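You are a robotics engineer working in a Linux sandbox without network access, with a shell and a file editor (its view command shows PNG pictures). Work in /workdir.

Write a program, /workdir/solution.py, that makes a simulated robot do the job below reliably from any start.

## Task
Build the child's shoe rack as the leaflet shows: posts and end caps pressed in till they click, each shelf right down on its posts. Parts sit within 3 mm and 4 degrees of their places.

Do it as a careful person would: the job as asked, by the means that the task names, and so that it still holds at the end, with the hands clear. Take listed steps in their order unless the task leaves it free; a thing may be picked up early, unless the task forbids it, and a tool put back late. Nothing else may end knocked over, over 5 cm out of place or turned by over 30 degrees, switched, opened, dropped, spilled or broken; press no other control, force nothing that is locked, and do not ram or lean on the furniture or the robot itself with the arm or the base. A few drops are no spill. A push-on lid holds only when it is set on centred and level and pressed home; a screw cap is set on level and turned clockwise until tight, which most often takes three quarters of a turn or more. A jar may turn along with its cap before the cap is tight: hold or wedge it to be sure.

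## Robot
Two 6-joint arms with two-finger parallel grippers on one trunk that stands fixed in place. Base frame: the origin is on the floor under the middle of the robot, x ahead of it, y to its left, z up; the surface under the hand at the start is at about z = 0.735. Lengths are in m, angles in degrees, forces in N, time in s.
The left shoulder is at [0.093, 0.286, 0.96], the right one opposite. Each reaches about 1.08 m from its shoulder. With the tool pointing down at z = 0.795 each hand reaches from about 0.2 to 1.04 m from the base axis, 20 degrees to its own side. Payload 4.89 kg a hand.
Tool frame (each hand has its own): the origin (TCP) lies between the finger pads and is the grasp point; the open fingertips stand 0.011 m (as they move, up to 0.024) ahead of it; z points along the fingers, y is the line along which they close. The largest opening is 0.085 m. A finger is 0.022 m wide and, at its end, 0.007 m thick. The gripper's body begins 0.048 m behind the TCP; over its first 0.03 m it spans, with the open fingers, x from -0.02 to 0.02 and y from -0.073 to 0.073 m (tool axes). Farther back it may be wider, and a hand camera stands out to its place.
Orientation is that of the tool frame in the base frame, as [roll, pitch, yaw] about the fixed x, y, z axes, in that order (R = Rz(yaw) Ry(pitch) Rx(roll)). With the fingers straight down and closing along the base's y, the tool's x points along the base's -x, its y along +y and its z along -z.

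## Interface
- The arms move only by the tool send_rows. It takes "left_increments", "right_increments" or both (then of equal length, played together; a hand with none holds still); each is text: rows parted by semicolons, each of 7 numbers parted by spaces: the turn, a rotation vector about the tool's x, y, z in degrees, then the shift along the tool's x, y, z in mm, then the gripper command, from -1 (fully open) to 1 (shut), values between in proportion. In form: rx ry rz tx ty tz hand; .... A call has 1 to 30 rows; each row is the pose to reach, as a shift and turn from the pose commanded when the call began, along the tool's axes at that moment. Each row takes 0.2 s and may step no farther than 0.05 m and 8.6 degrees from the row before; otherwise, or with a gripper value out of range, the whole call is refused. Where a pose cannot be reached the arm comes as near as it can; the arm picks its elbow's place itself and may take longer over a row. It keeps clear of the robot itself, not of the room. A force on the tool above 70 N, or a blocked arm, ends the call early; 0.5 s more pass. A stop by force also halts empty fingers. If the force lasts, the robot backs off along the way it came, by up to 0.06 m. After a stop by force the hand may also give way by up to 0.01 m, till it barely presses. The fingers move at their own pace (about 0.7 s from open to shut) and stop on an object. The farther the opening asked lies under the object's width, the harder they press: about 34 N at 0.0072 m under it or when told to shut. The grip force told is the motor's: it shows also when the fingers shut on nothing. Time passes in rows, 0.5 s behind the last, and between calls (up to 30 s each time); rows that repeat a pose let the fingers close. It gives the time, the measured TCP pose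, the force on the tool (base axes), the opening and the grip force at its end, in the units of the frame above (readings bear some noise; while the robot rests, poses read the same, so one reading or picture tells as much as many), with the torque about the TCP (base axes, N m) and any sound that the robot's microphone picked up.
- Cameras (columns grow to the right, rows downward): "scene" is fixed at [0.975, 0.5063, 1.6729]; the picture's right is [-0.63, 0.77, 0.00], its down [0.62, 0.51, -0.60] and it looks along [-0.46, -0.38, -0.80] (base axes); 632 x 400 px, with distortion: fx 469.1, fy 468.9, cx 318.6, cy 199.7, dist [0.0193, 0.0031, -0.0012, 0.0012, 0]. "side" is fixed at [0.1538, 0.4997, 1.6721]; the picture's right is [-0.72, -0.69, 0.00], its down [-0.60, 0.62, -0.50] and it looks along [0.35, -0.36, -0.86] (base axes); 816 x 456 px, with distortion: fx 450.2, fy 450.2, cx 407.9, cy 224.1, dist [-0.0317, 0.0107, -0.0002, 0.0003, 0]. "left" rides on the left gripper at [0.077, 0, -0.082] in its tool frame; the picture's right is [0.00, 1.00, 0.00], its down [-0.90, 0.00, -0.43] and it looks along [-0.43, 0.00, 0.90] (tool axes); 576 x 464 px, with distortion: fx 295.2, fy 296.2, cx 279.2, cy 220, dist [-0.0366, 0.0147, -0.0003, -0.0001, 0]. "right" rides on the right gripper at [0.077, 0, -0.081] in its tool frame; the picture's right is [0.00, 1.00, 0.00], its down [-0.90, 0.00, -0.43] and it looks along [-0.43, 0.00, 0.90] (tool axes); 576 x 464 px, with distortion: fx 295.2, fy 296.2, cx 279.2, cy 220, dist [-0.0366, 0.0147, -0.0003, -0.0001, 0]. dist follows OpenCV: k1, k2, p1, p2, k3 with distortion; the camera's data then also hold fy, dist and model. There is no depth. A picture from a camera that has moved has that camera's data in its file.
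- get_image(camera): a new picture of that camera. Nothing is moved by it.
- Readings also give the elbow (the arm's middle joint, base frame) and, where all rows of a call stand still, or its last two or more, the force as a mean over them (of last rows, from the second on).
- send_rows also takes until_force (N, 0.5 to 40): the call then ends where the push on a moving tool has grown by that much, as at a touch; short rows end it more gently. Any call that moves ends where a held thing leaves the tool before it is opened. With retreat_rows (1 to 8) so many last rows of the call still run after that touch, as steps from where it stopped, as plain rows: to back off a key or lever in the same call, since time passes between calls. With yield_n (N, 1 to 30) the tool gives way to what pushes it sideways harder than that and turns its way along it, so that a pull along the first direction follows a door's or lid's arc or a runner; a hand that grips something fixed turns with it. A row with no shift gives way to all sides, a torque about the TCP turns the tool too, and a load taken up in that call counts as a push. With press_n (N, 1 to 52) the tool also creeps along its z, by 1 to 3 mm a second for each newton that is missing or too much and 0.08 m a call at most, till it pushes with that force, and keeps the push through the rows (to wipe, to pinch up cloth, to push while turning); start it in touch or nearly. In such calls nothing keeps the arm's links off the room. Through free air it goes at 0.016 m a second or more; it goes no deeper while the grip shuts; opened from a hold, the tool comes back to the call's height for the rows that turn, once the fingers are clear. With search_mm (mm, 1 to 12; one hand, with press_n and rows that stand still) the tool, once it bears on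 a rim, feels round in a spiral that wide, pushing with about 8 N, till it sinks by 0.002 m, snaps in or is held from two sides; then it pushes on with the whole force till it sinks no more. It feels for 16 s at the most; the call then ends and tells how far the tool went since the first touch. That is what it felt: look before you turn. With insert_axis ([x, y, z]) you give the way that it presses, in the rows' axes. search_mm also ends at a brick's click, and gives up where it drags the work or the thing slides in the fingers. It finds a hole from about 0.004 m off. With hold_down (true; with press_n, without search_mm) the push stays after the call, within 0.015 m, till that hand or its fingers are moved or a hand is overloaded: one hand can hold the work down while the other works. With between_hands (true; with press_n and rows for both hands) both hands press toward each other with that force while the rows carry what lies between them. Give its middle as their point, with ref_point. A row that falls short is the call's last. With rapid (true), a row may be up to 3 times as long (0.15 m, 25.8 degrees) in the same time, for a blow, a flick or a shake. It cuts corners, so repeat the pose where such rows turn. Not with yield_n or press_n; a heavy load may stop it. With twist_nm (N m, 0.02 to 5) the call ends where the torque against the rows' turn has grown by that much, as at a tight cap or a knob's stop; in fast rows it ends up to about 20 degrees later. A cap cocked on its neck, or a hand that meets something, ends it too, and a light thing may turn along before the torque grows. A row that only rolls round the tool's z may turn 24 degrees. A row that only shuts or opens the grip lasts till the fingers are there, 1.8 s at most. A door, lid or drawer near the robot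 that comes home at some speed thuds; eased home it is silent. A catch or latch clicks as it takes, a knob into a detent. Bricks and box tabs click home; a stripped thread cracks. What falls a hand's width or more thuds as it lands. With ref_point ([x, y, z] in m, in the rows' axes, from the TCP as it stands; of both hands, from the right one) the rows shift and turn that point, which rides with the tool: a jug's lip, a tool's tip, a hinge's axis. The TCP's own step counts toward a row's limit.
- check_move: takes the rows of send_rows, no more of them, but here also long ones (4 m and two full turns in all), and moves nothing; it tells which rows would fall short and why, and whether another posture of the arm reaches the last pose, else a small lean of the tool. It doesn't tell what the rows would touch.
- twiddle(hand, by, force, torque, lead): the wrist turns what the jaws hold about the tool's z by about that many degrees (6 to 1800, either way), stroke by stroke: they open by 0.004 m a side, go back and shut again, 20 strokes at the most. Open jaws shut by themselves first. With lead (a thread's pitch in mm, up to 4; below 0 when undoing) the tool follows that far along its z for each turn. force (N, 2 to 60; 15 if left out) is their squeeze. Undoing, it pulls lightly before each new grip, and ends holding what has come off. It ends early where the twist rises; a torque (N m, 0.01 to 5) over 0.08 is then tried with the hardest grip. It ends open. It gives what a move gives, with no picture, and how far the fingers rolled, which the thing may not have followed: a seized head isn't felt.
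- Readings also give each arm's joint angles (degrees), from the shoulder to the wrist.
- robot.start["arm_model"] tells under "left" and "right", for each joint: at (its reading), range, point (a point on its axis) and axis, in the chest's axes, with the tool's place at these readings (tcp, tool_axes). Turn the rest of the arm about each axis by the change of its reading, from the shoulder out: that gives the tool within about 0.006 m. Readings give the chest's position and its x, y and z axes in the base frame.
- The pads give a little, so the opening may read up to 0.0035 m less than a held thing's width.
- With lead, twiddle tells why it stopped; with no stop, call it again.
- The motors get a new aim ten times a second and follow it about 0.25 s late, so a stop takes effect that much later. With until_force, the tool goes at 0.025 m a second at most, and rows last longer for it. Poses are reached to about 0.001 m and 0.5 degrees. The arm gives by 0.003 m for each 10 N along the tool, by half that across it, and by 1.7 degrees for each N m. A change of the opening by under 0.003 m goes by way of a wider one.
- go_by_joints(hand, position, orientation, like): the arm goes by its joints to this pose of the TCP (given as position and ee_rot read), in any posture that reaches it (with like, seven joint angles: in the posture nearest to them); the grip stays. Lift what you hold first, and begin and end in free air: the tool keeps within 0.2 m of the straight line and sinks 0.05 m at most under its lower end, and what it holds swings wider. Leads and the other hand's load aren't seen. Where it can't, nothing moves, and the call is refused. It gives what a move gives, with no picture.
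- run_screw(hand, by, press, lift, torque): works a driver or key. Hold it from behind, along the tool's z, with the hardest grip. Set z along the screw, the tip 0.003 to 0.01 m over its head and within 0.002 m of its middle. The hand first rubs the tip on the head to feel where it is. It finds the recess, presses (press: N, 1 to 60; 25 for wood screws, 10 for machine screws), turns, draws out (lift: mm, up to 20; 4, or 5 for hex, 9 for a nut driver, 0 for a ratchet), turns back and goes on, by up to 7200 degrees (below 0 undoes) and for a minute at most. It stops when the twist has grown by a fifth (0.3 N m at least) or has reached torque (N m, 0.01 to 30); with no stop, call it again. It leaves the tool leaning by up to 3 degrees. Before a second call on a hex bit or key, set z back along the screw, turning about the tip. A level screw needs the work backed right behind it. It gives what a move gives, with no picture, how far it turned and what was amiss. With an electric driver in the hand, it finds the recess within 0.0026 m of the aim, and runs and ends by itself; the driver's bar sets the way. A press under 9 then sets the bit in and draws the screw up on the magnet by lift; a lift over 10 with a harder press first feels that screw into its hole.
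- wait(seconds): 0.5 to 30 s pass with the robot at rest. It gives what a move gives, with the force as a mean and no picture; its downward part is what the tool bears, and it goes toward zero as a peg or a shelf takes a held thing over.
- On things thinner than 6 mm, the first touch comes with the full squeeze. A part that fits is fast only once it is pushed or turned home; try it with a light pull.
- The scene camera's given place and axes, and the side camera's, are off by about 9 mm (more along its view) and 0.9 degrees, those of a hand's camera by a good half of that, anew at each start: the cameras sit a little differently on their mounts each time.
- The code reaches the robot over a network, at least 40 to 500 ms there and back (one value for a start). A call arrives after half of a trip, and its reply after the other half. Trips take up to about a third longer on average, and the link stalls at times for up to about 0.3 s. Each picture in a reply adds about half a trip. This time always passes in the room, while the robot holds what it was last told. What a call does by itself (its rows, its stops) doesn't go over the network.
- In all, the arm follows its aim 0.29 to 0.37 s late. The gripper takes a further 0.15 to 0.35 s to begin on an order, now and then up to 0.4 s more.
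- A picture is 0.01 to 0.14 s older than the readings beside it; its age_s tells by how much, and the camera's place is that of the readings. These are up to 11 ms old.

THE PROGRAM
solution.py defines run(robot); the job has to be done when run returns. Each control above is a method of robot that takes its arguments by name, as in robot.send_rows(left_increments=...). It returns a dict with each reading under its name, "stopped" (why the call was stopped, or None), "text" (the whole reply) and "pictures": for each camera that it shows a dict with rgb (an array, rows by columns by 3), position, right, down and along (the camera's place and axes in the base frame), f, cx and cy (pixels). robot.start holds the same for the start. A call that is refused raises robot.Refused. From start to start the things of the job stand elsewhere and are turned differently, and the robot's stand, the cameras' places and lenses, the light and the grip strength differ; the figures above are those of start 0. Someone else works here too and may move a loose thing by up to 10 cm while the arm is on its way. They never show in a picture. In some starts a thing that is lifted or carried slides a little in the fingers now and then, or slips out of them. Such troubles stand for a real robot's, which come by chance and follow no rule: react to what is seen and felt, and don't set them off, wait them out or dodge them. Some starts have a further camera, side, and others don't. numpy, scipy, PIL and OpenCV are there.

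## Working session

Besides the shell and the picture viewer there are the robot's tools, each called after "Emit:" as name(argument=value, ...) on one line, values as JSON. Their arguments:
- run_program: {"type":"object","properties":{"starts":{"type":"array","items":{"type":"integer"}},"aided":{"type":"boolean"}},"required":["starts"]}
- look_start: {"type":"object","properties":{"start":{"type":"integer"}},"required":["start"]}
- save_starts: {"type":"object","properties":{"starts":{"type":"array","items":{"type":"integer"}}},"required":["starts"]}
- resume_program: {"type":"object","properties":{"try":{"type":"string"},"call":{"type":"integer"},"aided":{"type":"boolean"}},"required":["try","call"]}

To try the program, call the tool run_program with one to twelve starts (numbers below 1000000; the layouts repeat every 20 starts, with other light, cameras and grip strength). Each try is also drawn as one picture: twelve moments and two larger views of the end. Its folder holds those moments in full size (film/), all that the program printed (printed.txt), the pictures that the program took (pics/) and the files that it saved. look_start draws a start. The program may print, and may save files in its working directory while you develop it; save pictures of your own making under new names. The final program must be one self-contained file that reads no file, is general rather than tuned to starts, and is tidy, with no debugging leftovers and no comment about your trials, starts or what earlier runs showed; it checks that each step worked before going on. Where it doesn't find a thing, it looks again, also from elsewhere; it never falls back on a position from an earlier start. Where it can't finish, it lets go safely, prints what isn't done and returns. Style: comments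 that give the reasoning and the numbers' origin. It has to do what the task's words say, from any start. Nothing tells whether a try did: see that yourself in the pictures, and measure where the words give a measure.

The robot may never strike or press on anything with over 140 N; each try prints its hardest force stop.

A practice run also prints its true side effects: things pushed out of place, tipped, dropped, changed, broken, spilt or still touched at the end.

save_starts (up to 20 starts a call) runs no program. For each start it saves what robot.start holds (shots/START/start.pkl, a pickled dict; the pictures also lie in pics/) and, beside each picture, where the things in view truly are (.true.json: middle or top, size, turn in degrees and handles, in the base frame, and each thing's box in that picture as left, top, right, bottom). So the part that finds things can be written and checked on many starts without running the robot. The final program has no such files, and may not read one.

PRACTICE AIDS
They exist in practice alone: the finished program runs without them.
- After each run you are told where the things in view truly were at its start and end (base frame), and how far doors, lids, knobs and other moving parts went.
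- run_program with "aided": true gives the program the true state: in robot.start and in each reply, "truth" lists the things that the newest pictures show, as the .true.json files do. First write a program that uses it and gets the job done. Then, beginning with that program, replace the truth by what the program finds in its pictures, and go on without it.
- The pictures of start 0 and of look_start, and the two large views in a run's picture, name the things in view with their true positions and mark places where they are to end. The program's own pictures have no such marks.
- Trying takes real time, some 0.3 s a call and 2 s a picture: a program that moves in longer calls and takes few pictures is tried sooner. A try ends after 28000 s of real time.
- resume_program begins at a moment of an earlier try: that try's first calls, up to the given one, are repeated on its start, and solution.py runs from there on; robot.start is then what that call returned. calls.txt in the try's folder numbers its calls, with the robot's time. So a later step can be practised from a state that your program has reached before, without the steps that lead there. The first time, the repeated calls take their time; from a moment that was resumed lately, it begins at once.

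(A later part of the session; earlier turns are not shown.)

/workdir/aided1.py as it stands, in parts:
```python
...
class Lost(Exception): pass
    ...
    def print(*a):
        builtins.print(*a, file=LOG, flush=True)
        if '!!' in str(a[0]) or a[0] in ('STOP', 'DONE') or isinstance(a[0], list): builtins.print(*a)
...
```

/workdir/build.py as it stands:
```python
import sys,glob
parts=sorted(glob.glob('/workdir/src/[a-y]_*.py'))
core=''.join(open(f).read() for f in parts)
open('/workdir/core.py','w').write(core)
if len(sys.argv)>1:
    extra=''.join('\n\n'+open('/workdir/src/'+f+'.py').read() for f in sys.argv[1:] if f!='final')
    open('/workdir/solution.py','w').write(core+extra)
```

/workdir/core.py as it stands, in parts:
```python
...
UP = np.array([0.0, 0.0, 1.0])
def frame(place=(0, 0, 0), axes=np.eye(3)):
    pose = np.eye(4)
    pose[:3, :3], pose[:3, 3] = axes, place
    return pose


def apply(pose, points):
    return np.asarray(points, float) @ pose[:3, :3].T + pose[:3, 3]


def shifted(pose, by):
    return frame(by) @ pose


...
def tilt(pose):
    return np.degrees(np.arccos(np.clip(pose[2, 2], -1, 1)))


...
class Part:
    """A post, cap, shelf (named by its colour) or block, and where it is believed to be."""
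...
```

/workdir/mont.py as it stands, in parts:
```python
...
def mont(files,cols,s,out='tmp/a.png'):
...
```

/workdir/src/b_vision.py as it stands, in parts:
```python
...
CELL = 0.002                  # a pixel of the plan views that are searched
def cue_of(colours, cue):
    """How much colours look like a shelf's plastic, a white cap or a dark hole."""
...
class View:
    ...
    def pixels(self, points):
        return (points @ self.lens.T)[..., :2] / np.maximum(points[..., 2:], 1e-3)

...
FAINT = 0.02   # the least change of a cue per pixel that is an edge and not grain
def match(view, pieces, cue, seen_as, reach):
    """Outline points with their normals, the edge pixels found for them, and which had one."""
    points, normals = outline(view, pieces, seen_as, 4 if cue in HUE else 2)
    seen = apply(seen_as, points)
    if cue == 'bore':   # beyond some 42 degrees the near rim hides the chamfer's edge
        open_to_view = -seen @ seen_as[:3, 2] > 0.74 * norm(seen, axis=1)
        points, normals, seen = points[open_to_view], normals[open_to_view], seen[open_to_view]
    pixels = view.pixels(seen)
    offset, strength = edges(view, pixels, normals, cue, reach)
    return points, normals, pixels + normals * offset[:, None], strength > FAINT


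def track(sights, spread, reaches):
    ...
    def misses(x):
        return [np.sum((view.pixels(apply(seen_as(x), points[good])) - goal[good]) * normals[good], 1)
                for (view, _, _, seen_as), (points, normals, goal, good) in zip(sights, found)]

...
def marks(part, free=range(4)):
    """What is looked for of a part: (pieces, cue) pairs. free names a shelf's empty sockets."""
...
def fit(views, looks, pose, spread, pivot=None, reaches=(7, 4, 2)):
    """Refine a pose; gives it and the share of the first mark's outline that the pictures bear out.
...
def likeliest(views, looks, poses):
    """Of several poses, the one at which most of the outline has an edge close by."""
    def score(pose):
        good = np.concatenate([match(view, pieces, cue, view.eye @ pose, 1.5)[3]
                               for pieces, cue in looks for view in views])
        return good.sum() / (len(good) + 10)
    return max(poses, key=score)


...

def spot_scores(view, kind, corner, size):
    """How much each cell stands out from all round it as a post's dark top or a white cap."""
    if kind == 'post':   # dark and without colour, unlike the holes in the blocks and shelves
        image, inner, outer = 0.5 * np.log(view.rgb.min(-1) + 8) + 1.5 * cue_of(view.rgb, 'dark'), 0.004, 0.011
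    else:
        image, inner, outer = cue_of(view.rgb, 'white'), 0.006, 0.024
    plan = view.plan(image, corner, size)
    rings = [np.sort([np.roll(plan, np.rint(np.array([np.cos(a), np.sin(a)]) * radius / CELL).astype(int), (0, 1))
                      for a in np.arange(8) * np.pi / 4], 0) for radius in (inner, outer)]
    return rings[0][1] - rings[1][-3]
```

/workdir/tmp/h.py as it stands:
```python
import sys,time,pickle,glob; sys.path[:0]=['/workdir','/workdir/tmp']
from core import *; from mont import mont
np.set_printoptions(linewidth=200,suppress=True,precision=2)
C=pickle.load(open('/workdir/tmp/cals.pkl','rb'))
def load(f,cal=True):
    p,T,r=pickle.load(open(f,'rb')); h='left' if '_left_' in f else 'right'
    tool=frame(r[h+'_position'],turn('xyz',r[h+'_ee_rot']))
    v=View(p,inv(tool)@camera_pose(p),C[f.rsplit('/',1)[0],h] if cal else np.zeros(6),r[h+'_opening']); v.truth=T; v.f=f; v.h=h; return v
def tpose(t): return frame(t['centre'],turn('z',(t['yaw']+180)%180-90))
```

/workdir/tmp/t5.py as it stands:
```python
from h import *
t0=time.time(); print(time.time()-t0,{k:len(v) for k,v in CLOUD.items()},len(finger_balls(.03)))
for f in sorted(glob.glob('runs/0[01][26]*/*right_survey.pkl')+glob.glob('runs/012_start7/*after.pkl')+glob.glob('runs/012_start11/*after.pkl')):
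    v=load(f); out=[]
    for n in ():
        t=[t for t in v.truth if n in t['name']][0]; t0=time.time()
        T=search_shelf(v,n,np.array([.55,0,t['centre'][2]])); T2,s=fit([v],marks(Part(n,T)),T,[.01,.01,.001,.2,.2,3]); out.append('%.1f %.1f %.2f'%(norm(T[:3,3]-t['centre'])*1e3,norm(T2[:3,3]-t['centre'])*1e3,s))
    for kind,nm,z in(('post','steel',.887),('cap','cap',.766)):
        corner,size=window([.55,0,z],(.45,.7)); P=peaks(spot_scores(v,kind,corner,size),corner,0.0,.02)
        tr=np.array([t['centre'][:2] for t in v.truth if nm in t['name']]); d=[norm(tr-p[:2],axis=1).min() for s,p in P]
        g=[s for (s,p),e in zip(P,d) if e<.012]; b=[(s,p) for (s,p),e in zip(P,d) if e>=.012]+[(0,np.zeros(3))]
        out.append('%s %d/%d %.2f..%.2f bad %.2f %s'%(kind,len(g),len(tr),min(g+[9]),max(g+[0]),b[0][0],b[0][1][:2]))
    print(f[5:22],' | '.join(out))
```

```bash
cd /workdir && python3 - <<'E'
s=open('src/b_vision.py').read()
a=s.index("def spot_scores")
s=s[:a]+'''def spot_scores(view, kind, corner, size):
    """How much each cell stands out from all round it as a post's dark top or a white cap."""
    logs = np.log(view.rgb + 8)
    light = logs.max(-1) - np.median(logs.max(-1)[view.hidden == 0])
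    colour = np.ptp(logs, axis=-1)   # below 0.3 for grey under any colour cast; wood has 0.35 and more
    if kind == 'post':
        image, wrong, radii = -light - colour / 2, (light > -0.4) | (colour > 0.4), (0.004, 0.011)
    else:
        image, wrong, radii = cue_of(view.rgb, 'white'), (light < 0) | (colour > 0.35), (0.006, 0.024)
    plan, compass = view.plan(image, corner, size), np.arange(8) * np.pi / 4
    inside, outside = [
        np.sort([np.roll(plan, cells, (0, 1)) for cells in
                 np.rint(np.c_[np.cos(compass), np.sin(compass)] * radius / CELL).astype(int)], 0)
        for radius in radii]
    return (inside[1] - outside[-3]) * (1 - view.plan(wrong, corner, size))
'''
s=s.replace("goal","goal")
s=s.replace("return points, normals, pixels + normals * offset[:, None], strength > FAINT","return points, normals, pixels + normals * offset[:, None], strength")
s=s.replace('''        return [np.sum((view.pixels(apply(seen_as(x), points[good])) - goal[good]) * normals[good], 1)
                for (view, _, _, seen_as), (points, normals, goal, good) in zip(sights, found)]''','''        return [np.sum((view.pixels(apply(seen_as(x), points)) - goal) * normals, 1)[strength > FAINT]
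                for (view, _, _, seen_as), (points, normals, goal, strength) in zip(sights, found)]''')
s=s.replace('"""Outline points with their normals, the edge pixels found for them, and which had one."""','"""Outline points with their normals, and the pixels and strengths of the edges found."""')
s=s.replace('''        good = np.concatenate([match(view, pieces, cue, view.eye @ pose, 1.5)[3]
                               for pieces, cue in looks for view in views])
        return good.sum() / (len(good) + 10)''','''        strengths = [match(view, pieces, cue, view.eye @ pose, 1.5)[3] for pieces, cue in looks for view in views]
        return sum(np.sqrt(np.maximum(s, 0)).sum() / (len(s) + 10) for s in strengths)''')
s=s.replace("at which most of the outline has an edge close by","at which the outline has the clearest edges close by")
open('src/b_vision.py','w').write(s)
E
python3 build.py; python3 tmp/t5.py | cut -c1-130; cat > tmp/t7.py <<'E'
from h import *
kind=sys.argv[1]; tag={'post':'steel','cap':'end','shelf':'[yr]*'}[kind]
SP={'post':(.001,.001,.004,.3,1.5,1e-3),'cap':(.001,.001,.003,1,1,1e-3),'shelf':(.002,.001,.004,1,1,1)}[kind]
R=[]
for f in sorted(glob.glob(f'runs/012*/*_{tag}_grip.pkl')):
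    if 'start10' in f or (kind=='shelf' and not('yellow' in f or '_red' in f)): continue
    n=int(f.split('/')[-1][:3]); grip=None; out=[]
    for k in range(4):
        g=glob.glob(f.rsplit('/',1)[0]+'/%03d_*.pkl'%(n+k))
        if not g or g[0].split('_')[-1][:-4] not in('grip','up','hover','aim'): break
        v=load(g[0]); nm=f.split('_')[-2]; L=[t for t in v.truth if nm in t['name']]
        if not L: break
        t=min(L,key=lambda t:norm(t['centre']-v.tool[:3,3]+UP*.03))
        c=np.array(t['centre'])
        if norm(c-v.tool[:3,3])>.09: break
        if grip is None:
            part=Part(nm if kind=='shelf' else kind,tpose(t) if kind=='shelf' else frame(c-UP*{'post':.07,'cap':.015}[kind])); grip=inv(v.tool)@part.pose
        t0=time.time(); looks=marks(part)
        pose=likeliest([v],looks,[shifted(v.tool@grip,-UP*d) for d in np.arange(-.003,.0125,.001)])
        pose,share=fit([v],looks,pose,SP,v.tool,(4,3,2)); g2=inv(v.tool)@pose
        e=(apply(pose,UP*{'post':.07,'cap':.015,'shelf':0}[kind])-c)*1e3; d=(g2-grip)[:3,3]*1e3
        R.append([k,*e,*d,share,tilt(pose)-t['tilt']]); grip=g2
        if abs(e).max()>2.5 or share<.5 or (k and abs(d[:2]).max()>1): print(g[0][9:],e,d,'%.2f tilt %.1f %d'%(share,tilt(pose),t['tilt']))
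R=np.array(R); print('%.2fs'%(time.time()-t0))
for k in range(4): print(k,(R[:,0]==k).sum(),'med',np.median(R[R[:,0]==k,1:],0),'sd',R[R[:,0]==k,1:].std(0))
E
for k in post cap shelf; do echo == $k; python3 tmp/t7.py $k | tail -22; done
```

```text
7.152557373046875e-07 {'shelf': 11500, 'post': 872, 'cap': 401, 'block': 5284} 288
006_start1/001_ri post 8/8 0.88..1.16 bad 0.64 [ 0.42 -0.04] | cap 4/4 0.46..0.50 bad 0.34 [0.76 0.03]
006_start2/001_ri post 8/8 0.76..1.10 bad 0.94 [0.92 0.03] | cap 4/4 0.45..0.51 bad 0.59 [ 0.5  -0.45]
006_start3/001_ri post 8/8 0.88..1.17 bad 0.77 [0.88 0.2 ] | cap 4/4 0.41..0.44 bad 0.17 [0.37 0.07]
006_start4/001_ri post 7/8 0.59..1.19 bad 0.91 [0.96 0.12] | cap 4/4 0.48..0.49 bad 0.17 [0.8  0.17]
006_start5/001_ri post 8/8 0.78..1.23 bad 0.76 [ 0.49 -0.21] | cap 4/4 0.41..0.43 bad 0.28 [ 0.89 -0.03]
006_start6/001_ri post 8/8 0.77..1.19 bad 0.71 [0.47 0.01] | cap 4/4 0.46..0.49 bad 0.20 [0.32 0.06]
012_start10/001_r post 3/8 0.98..1.21 bad 1.13 [ 0.51 -0.38] | cap 3/4 0.48..0.50 bad 0.48 [0.69 0.02]
012_start11/001_r post 7/8 0.70..1.05 bad 0.72 [0.37 0.02] | cap 4/4 0.42..0.47 bad 0.24 [0.71 0.09]
012_start11/046_l post 2/8 0.89..1.03 bad 0.78 [0.37 0.11] | cap 4/4 0.43..0.46 bad 1.08 [0.6  0.15]
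012_start11/047_l post 3/8 0.99..1.05 bad 0.67 [0.37 0.02] | cap 4/4 0.43..0.46 bad 1.01 [0.59 0.17]
012_start12/001_r post 8/8 0.00..1.23 bad 0.81 [0.85 0.18] | cap 4/4 0.43..0.45 bad 0.18 [ 0.75 -0.19]
012_start13/001_r post 8/8 0.62..1.14 bad 0.82 [0.84 0.11] | cap 4/4 0.46..0.50 bad 0.19 [ 0.78 -0.17]
012_start14/001_r post 8/8 0.92..1.21 bad 0.71 [0.53 0.06] | cap 4/4 0.41..0.44 bad 0.24 [0.37 0.07]
012_start15/001_r post 7/8 0.84..1.19 bad 0.64 [0.57 0.12] | cap 4/4 0.43..0.45 bad 0.33 [0.9  0.01]
012_start16/001_r post 8/8 0.79..1.17 bad 0.82 [0.61 0.2 ] | cap 4/4 0.46..0.51 bad 0.43 [0.75 0.04]
012_start17/001_r post 8/8 0.87..1.21 bad 0.81 [0.57 0.03] | cap 4/4 0.44..0.47 bad 0.21 [0.42 0.07]
012_start3/001_ri post 8/8 0.78..1.16 bad 0.71 [0.53 0.05] | cap 4/4 0.41..0.44 bad 0.18 [0.37 0.07]
012_start7/001_ri post 8/8 0.83..1.13 bad 0.94 [0.85 0.15] | cap 4/4 0.46..0.49 bad 0.16 [0.37 0.06]
012_start7/034_le post 7/8 0.19..1.11 bad 0.94 [0.51 0.04] | cap 4/4 0.46..0.51 bad 0.41 [ 0.51 -0.18]
012_start7/050_le post 1/8 0.82..0.82 bad 0.56 [ 0.52 -0.03] | cap 4/4 0.34..0.50 bad 1.11 [ 0.75 -0.01]
012_start7/051_le post 2/8 0.92..1.04 bad 0.80 [0.85 0.15] | cap 4/4 0.36..0.49 bad 0.56 [0.74 0.13]
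012_start8/001_ri post 8/8 0.81..1.22 bad 0.90 [0.75 0.18] | cap 4/4 0.43..0.46 bad 0.26 [0.27 0.04]
012_start9/001_ri post 8/8 0.47..1.21 bad 0.71 [ 0.43 -0.06] | cap 4/4 0.47..0.48 bad 0.30 [ 0.75 -0.05]
== post
start16/028_left_steel_up.pkl [0.54 0.87 1.38] [ 1.84 -0.19 -0.11] 0.95 tilt 0.3 0
start16/049_right_steel_up.pkl [-0.36  0.38 -0.7 ] [1.84 0.14 4.12] 0.95 tilt 0.8 0
start17/018_right_steel_up.pkl [ 0.06  0.02 -0.87] [-1.36 -0.26 -0.01] 0.96 tilt 1.4 1
start17/039_left_steel_up.pkl [ 0.64 -0.07 -0.08] [ 1.37 -0.82  0.78] 0.87 tilt 0.3 0
start17/044_left_steel_up.pkl [ 0.81 -0.31 -0.73] [1.37 0.26 0.55] 0.88 tilt 0.5 0
start3/013_right_steel_up.pkl [ 0.88 -0.79 -0.33] [1.06 0.4  0.92] 0.94 tilt 0.9 0
start3/023_left_steel_up.pkl [ 0.82 -0.14  0.16] [ 2.01 -0.35 -0.38] 0.82 tilt 0.6 0
start3/028_left_steel_up.pkl [-0.28 -0.81  0.7 ] [1.48 0.09 3.83] 0.86 tilt 0.3 0
start3/056_right_steel_up.pkl [ 1.67 -0.21 -0.27] [-0.67 -1.35  6.28] 0.98 tilt 1.3 1
start7/018_right_steel_up.pkl [ 1.14  0.79 -1.54] [ 1.25  0.31 -0.31] 0.95 tilt 0.8 1
start7/028_left_steel_up.pkl [ 1.23 -0.38 -0.65] [1.19 0.16 0.34] 0.96 tilt 1.0 1
start8/013_right_steel_up.pkl [-1.06 -0.34 -0.02] [ 1.44  0.25 -0.11] 0.87 tilt 0.7 1
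start8/018_right_steel_up.pkl [-0.22 -1.19 -0.03] [ 1.37  0.02 -0.09] 0.90 tilt 0.7 1
start8/023_left_steel_up.pkl [0.83 0.61 0.12] [ 1.47 -0.16  0.55] 0.96 tilt 0.8 0
start9/023_left_steel_up.pkl [ 0.03 -0.24 -0.03] [1.56 0.07 0.35] 0.92 tilt 0.6 0
start9/028_left_steel_up.pkl [ 0.3  -0.06  0.29] [1.57 0.26 0.1 ] 0.93 tilt 0.6 0
start9/039_left_steel_up.pkl [ 0.66 -0.74 -0.17] [ 1.88 -0.06  8.16] 0.87 tilt 0.8 1
0.04s
0 83 med [ 0.8  -0.12  0.27 -1.04  0.   -0.28  0.86  0.36] sd [0.5  0.56 0.78 0.85 0.7  0.78 0.09 0.43]
1 83 med [ 0.81 -0.07 -0.26  0.85  0.08  0.41  0.92  0.33] sd [0.73 0.53 0.94 0.86 0.34 1.27 0.07 0.42]
2 81 med [ 0.62 -0.07 -0.12  0.03 -0.09 -0.07  0.93  0.36] sd [0.7  0.5  0.91 0.5  0.31 0.5  0.08 0.47]
3 81 med [ 0.58  0.06 -0.12  0.21  0.03  0.15  0.91  0.29] sd [0.71 0.51 1.01 0.33 0.28 0.45 0.08 0.5 ]
== cap
start17/067_right_end_aim.pkl [-0.06  0.85 -6.21] [-1.76 -0.12  2.1 ] 0.28 tilt 0.3 1
start17/080_left_end_up.pkl [ 0.36 -0.08  0.22] [ 1.04  0.29 -0.54] 0.62 tilt 0.9 1
start3/067_right_end_up.pkl [-0.6  -0.49  2.08] [ 1.2   0.45 -1.19] 0.78 tilt 1.6 1
start3/068_right_end_hover.pkl [-1.42 -0.11  2.21] [ 0.36 -0.17 -0.35] 0.43 tilt 1.3 1
start3/069_right_end_aim.pkl [-1.21 -0.36  1.53] [ 0.04 -0.2   0.6 ] 0.48 tilt 2.0 1
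start3/078_left_end_hover.pkl [-0.81 -0.35 -1.15] [0.53 0.36 1.86] 0.20 tilt 1.4 0
start3/079_left_end_aim.pkl [ 1.79  0.23 -2.12] [-1.92 -0.1   1.42] 0.40 tilt 0.9 1
start8/066_right_end_hover.pkl [-0.09 -0.51 -0.6 ] [-0.17 -0.1   1.3 ] 0.47 tilt 1.0 1
start8/071_right_end_hover.pkl [-0.96 -0.17 -0.05] [-0.67  0.18  0.22] 0.45 tilt 1.0 0
start8/076_left_end_hover.pkl [-1.53  0.83 -4.39] [1.61 0.4  5.96] 0.18 tilt 1.4 0
start8/077_left_end_aim.pkl [ 1.92  0.76 -4.1 ] [-3.76 -0.51 -0.13] 0.40 tilt 0.4 0
start8/081_left_end_hover.pkl [-1.16  0.18  1.55] [ 0.31 -0.09 -0.17] 0.49 tilt 0.5 1
start9/066_right_end_hover.pkl [ 1.5  -0.06 -2.1 ] [-0.47  0.31  1.69] 0.44 tilt 1.6 2
start9/067_right_end_aim.pkl [ 0.38 -1.02 -1.32] [ 0.48 -0.08 -1.35] 0.49 tilt 1.9 2
start9/076_left_end_hover.pkl [-0.48 -0.74  2.93] [-0.34 -0.09 -2.98] 0.16 tilt 0.9 0
start9/077_left_end_aim.pkl [-0.7  -0.37 -0.09] [1.16 0.23 2.71] 0.48 tilt 0.7 0
start9/081_left_end_hover.pkl [-0.03 -0.57 -0.17] [-0.65 -0.    1.  ] 0.48 tilt 1.5 1
0.02s
0 32 med [ 0.06 -0.22  0.07  0.02 -0.31 -0.09  0.89  0.05] sd [0.5  0.51 0.69 0.46 0.59 0.74 0.06 0.49]
1 32 med [-0.46 -0.19  0.61  0.63  0.02 -0.54  0.7   0.48] sd [0.81 0.5  1.02 0.44 0.26 0.64 0.1  0.57]
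2 32 med [-0.24 -0.08  0.14  0.01  0.02  0.48  0.49  0.43] sd [0.89 0.51 2.51 0.69 0.3  2.6  0.16 0.7 ]
3 32 med [-0.45 -0.1  -0.14  0.15 -0.11 -0.21  0.53  0.92] sd [0.98 0.65 2.32 0.99 0.3  1.29 0.12 0.69]
== shelf
0.12s
0 20 med [ 0.27 -0.42  1.29 -0.26 -0.43 -1.29  0.8   0.14] sd [0.54 0.55 0.72 0.53 0.56 0.72 0.06 0.12]
1 19 med [ 0.14 -0.23  1.12  0.22  0.15  0.11  0.88  0.2 ] sd [0.45 0.55 0.71 0.23 0.24 0.28 0.05 0.34]
2 19 med [ 0.07 -0.18  1.27 -0.14 -0.04  0.15  0.88  0.23] sd [0.52 0.55 0.71 0.19 0.36 2.35 0.04 0.28]
3 19 med [-0.18  0.02  0.84  0.08 -0.07 -0.04  0.87  0.28] sd [0.6  0.46 0.69 0.28 0.35 0.35 0.05 0.3 ]
```

```bash
cd /workdir && sed -i "s/looks=marks(part)$/looks=marks(part) if len(sys.argv)<3 else [(SOLID['cap'],c) for c in sys.argv[2:]]/" tmp/t7.py && python3 tmp/t7.py cap any | tail -14; python3 tmp/t7.py cap any white | tail -5; python3 - <<'E'
import pickle,glob,sys
sys.path.insert(0,'/workdir'); from mont import mont
L=[pickle.load(open(f,'rb'))[0]['rgb'][190:330,215:345,::-1].copy() for f in sorted(glob.glob('runs/012_start[389]/*end_[uh]*.pkl'))]
mont(L,8,1.6)
E
```

```text
start12/070_right_end_up.pkl [-0.46 -0.46  0.54] [ 1.04  0.1  -1.16] 0.91 tilt 1.5 0
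start13/070_right_end_up.pkl [-0.51  0.6  -0.7 ] [ 1.35  0.61 -0.9 ] 0.82 tilt 1.1 0
start13/072_right_end_aim.pkl [-0.35  1.01 -1.37] [ 1.02 -0.35 -0.76] 0.83 tilt 1.4 1
start14/071_right_end_up.pkl [0.05 0.63 0.37] [ 1.12  0.05 -0.68] 0.89 tilt 0.9 1
start15/074_right_end_aim.pkl [-0.3  -0.43 -0.1 ] [ 1.06 -0.01 -0.43] 0.88 tilt 1.3 1
start17/080_left_end_up.pkl [ 0.46 -0.13  0.15] [ 1.09  0.3  -0.65] 0.87 tilt 1.2 1
start3/067_right_end_up.pkl [-0.33 -0.47  1.76] [ 1.23  0.43 -1.16] 0.92 tilt 1.8 1
0.02s
0 32 med [ 0.3  -0.21 -0.25 -0.12 -0.31  0.23  0.96 -0.03] sd [0.5  0.5  0.63 0.47 0.58 0.67 0.03 0.52]
1 32 med [-0.21 -0.14  0.39  0.66  0.04 -0.66  0.91  0.59] sd [0.65 0.5  0.68 0.39 0.26 0.47 0.05 0.57]
2 32 med [-0.23 -0.18  0.29 -0.14 -0.13  0.23  0.81  0.65] sd [0.6  0.47 0.64 0.39 0.24 0.55 0.07 0.64]
3 32 med [-0.45 -0.03  0.44  0.44 -0.03 -0.64  0.89  1.46] sd [0.59 0.63 0.72 0.36 0.3  0.46 0.05 0.56]
0.03s
0 32 med [ 0.22 -0.22 -0.15 -0.   -0.34  0.11  0.95  0.28] sd [0.51 0.5  0.65 0.47 0.6  0.69 0.03 0.45]
1 32 med [-0.27 -0.17  0.4   0.65  0.05 -0.62  0.91  0.96] sd [0.67 0.5  0.72 0.42 0.26 0.53 0.04 0.57]
2 32 med [-0.2  -0.21  0.36 -0.12 -0.08  0.26  0.82  1.11] sd [0.66 0.48 0.7  0.44 0.26 0.61 0.07 0.65]
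3 32 med [-0.49 -0.09  0.43  0.44 -0.05 -0.51  0.9   1.76] sd [0.62 0.63 0.71 0.39 0.29 0.5  0.05 0.59]
```

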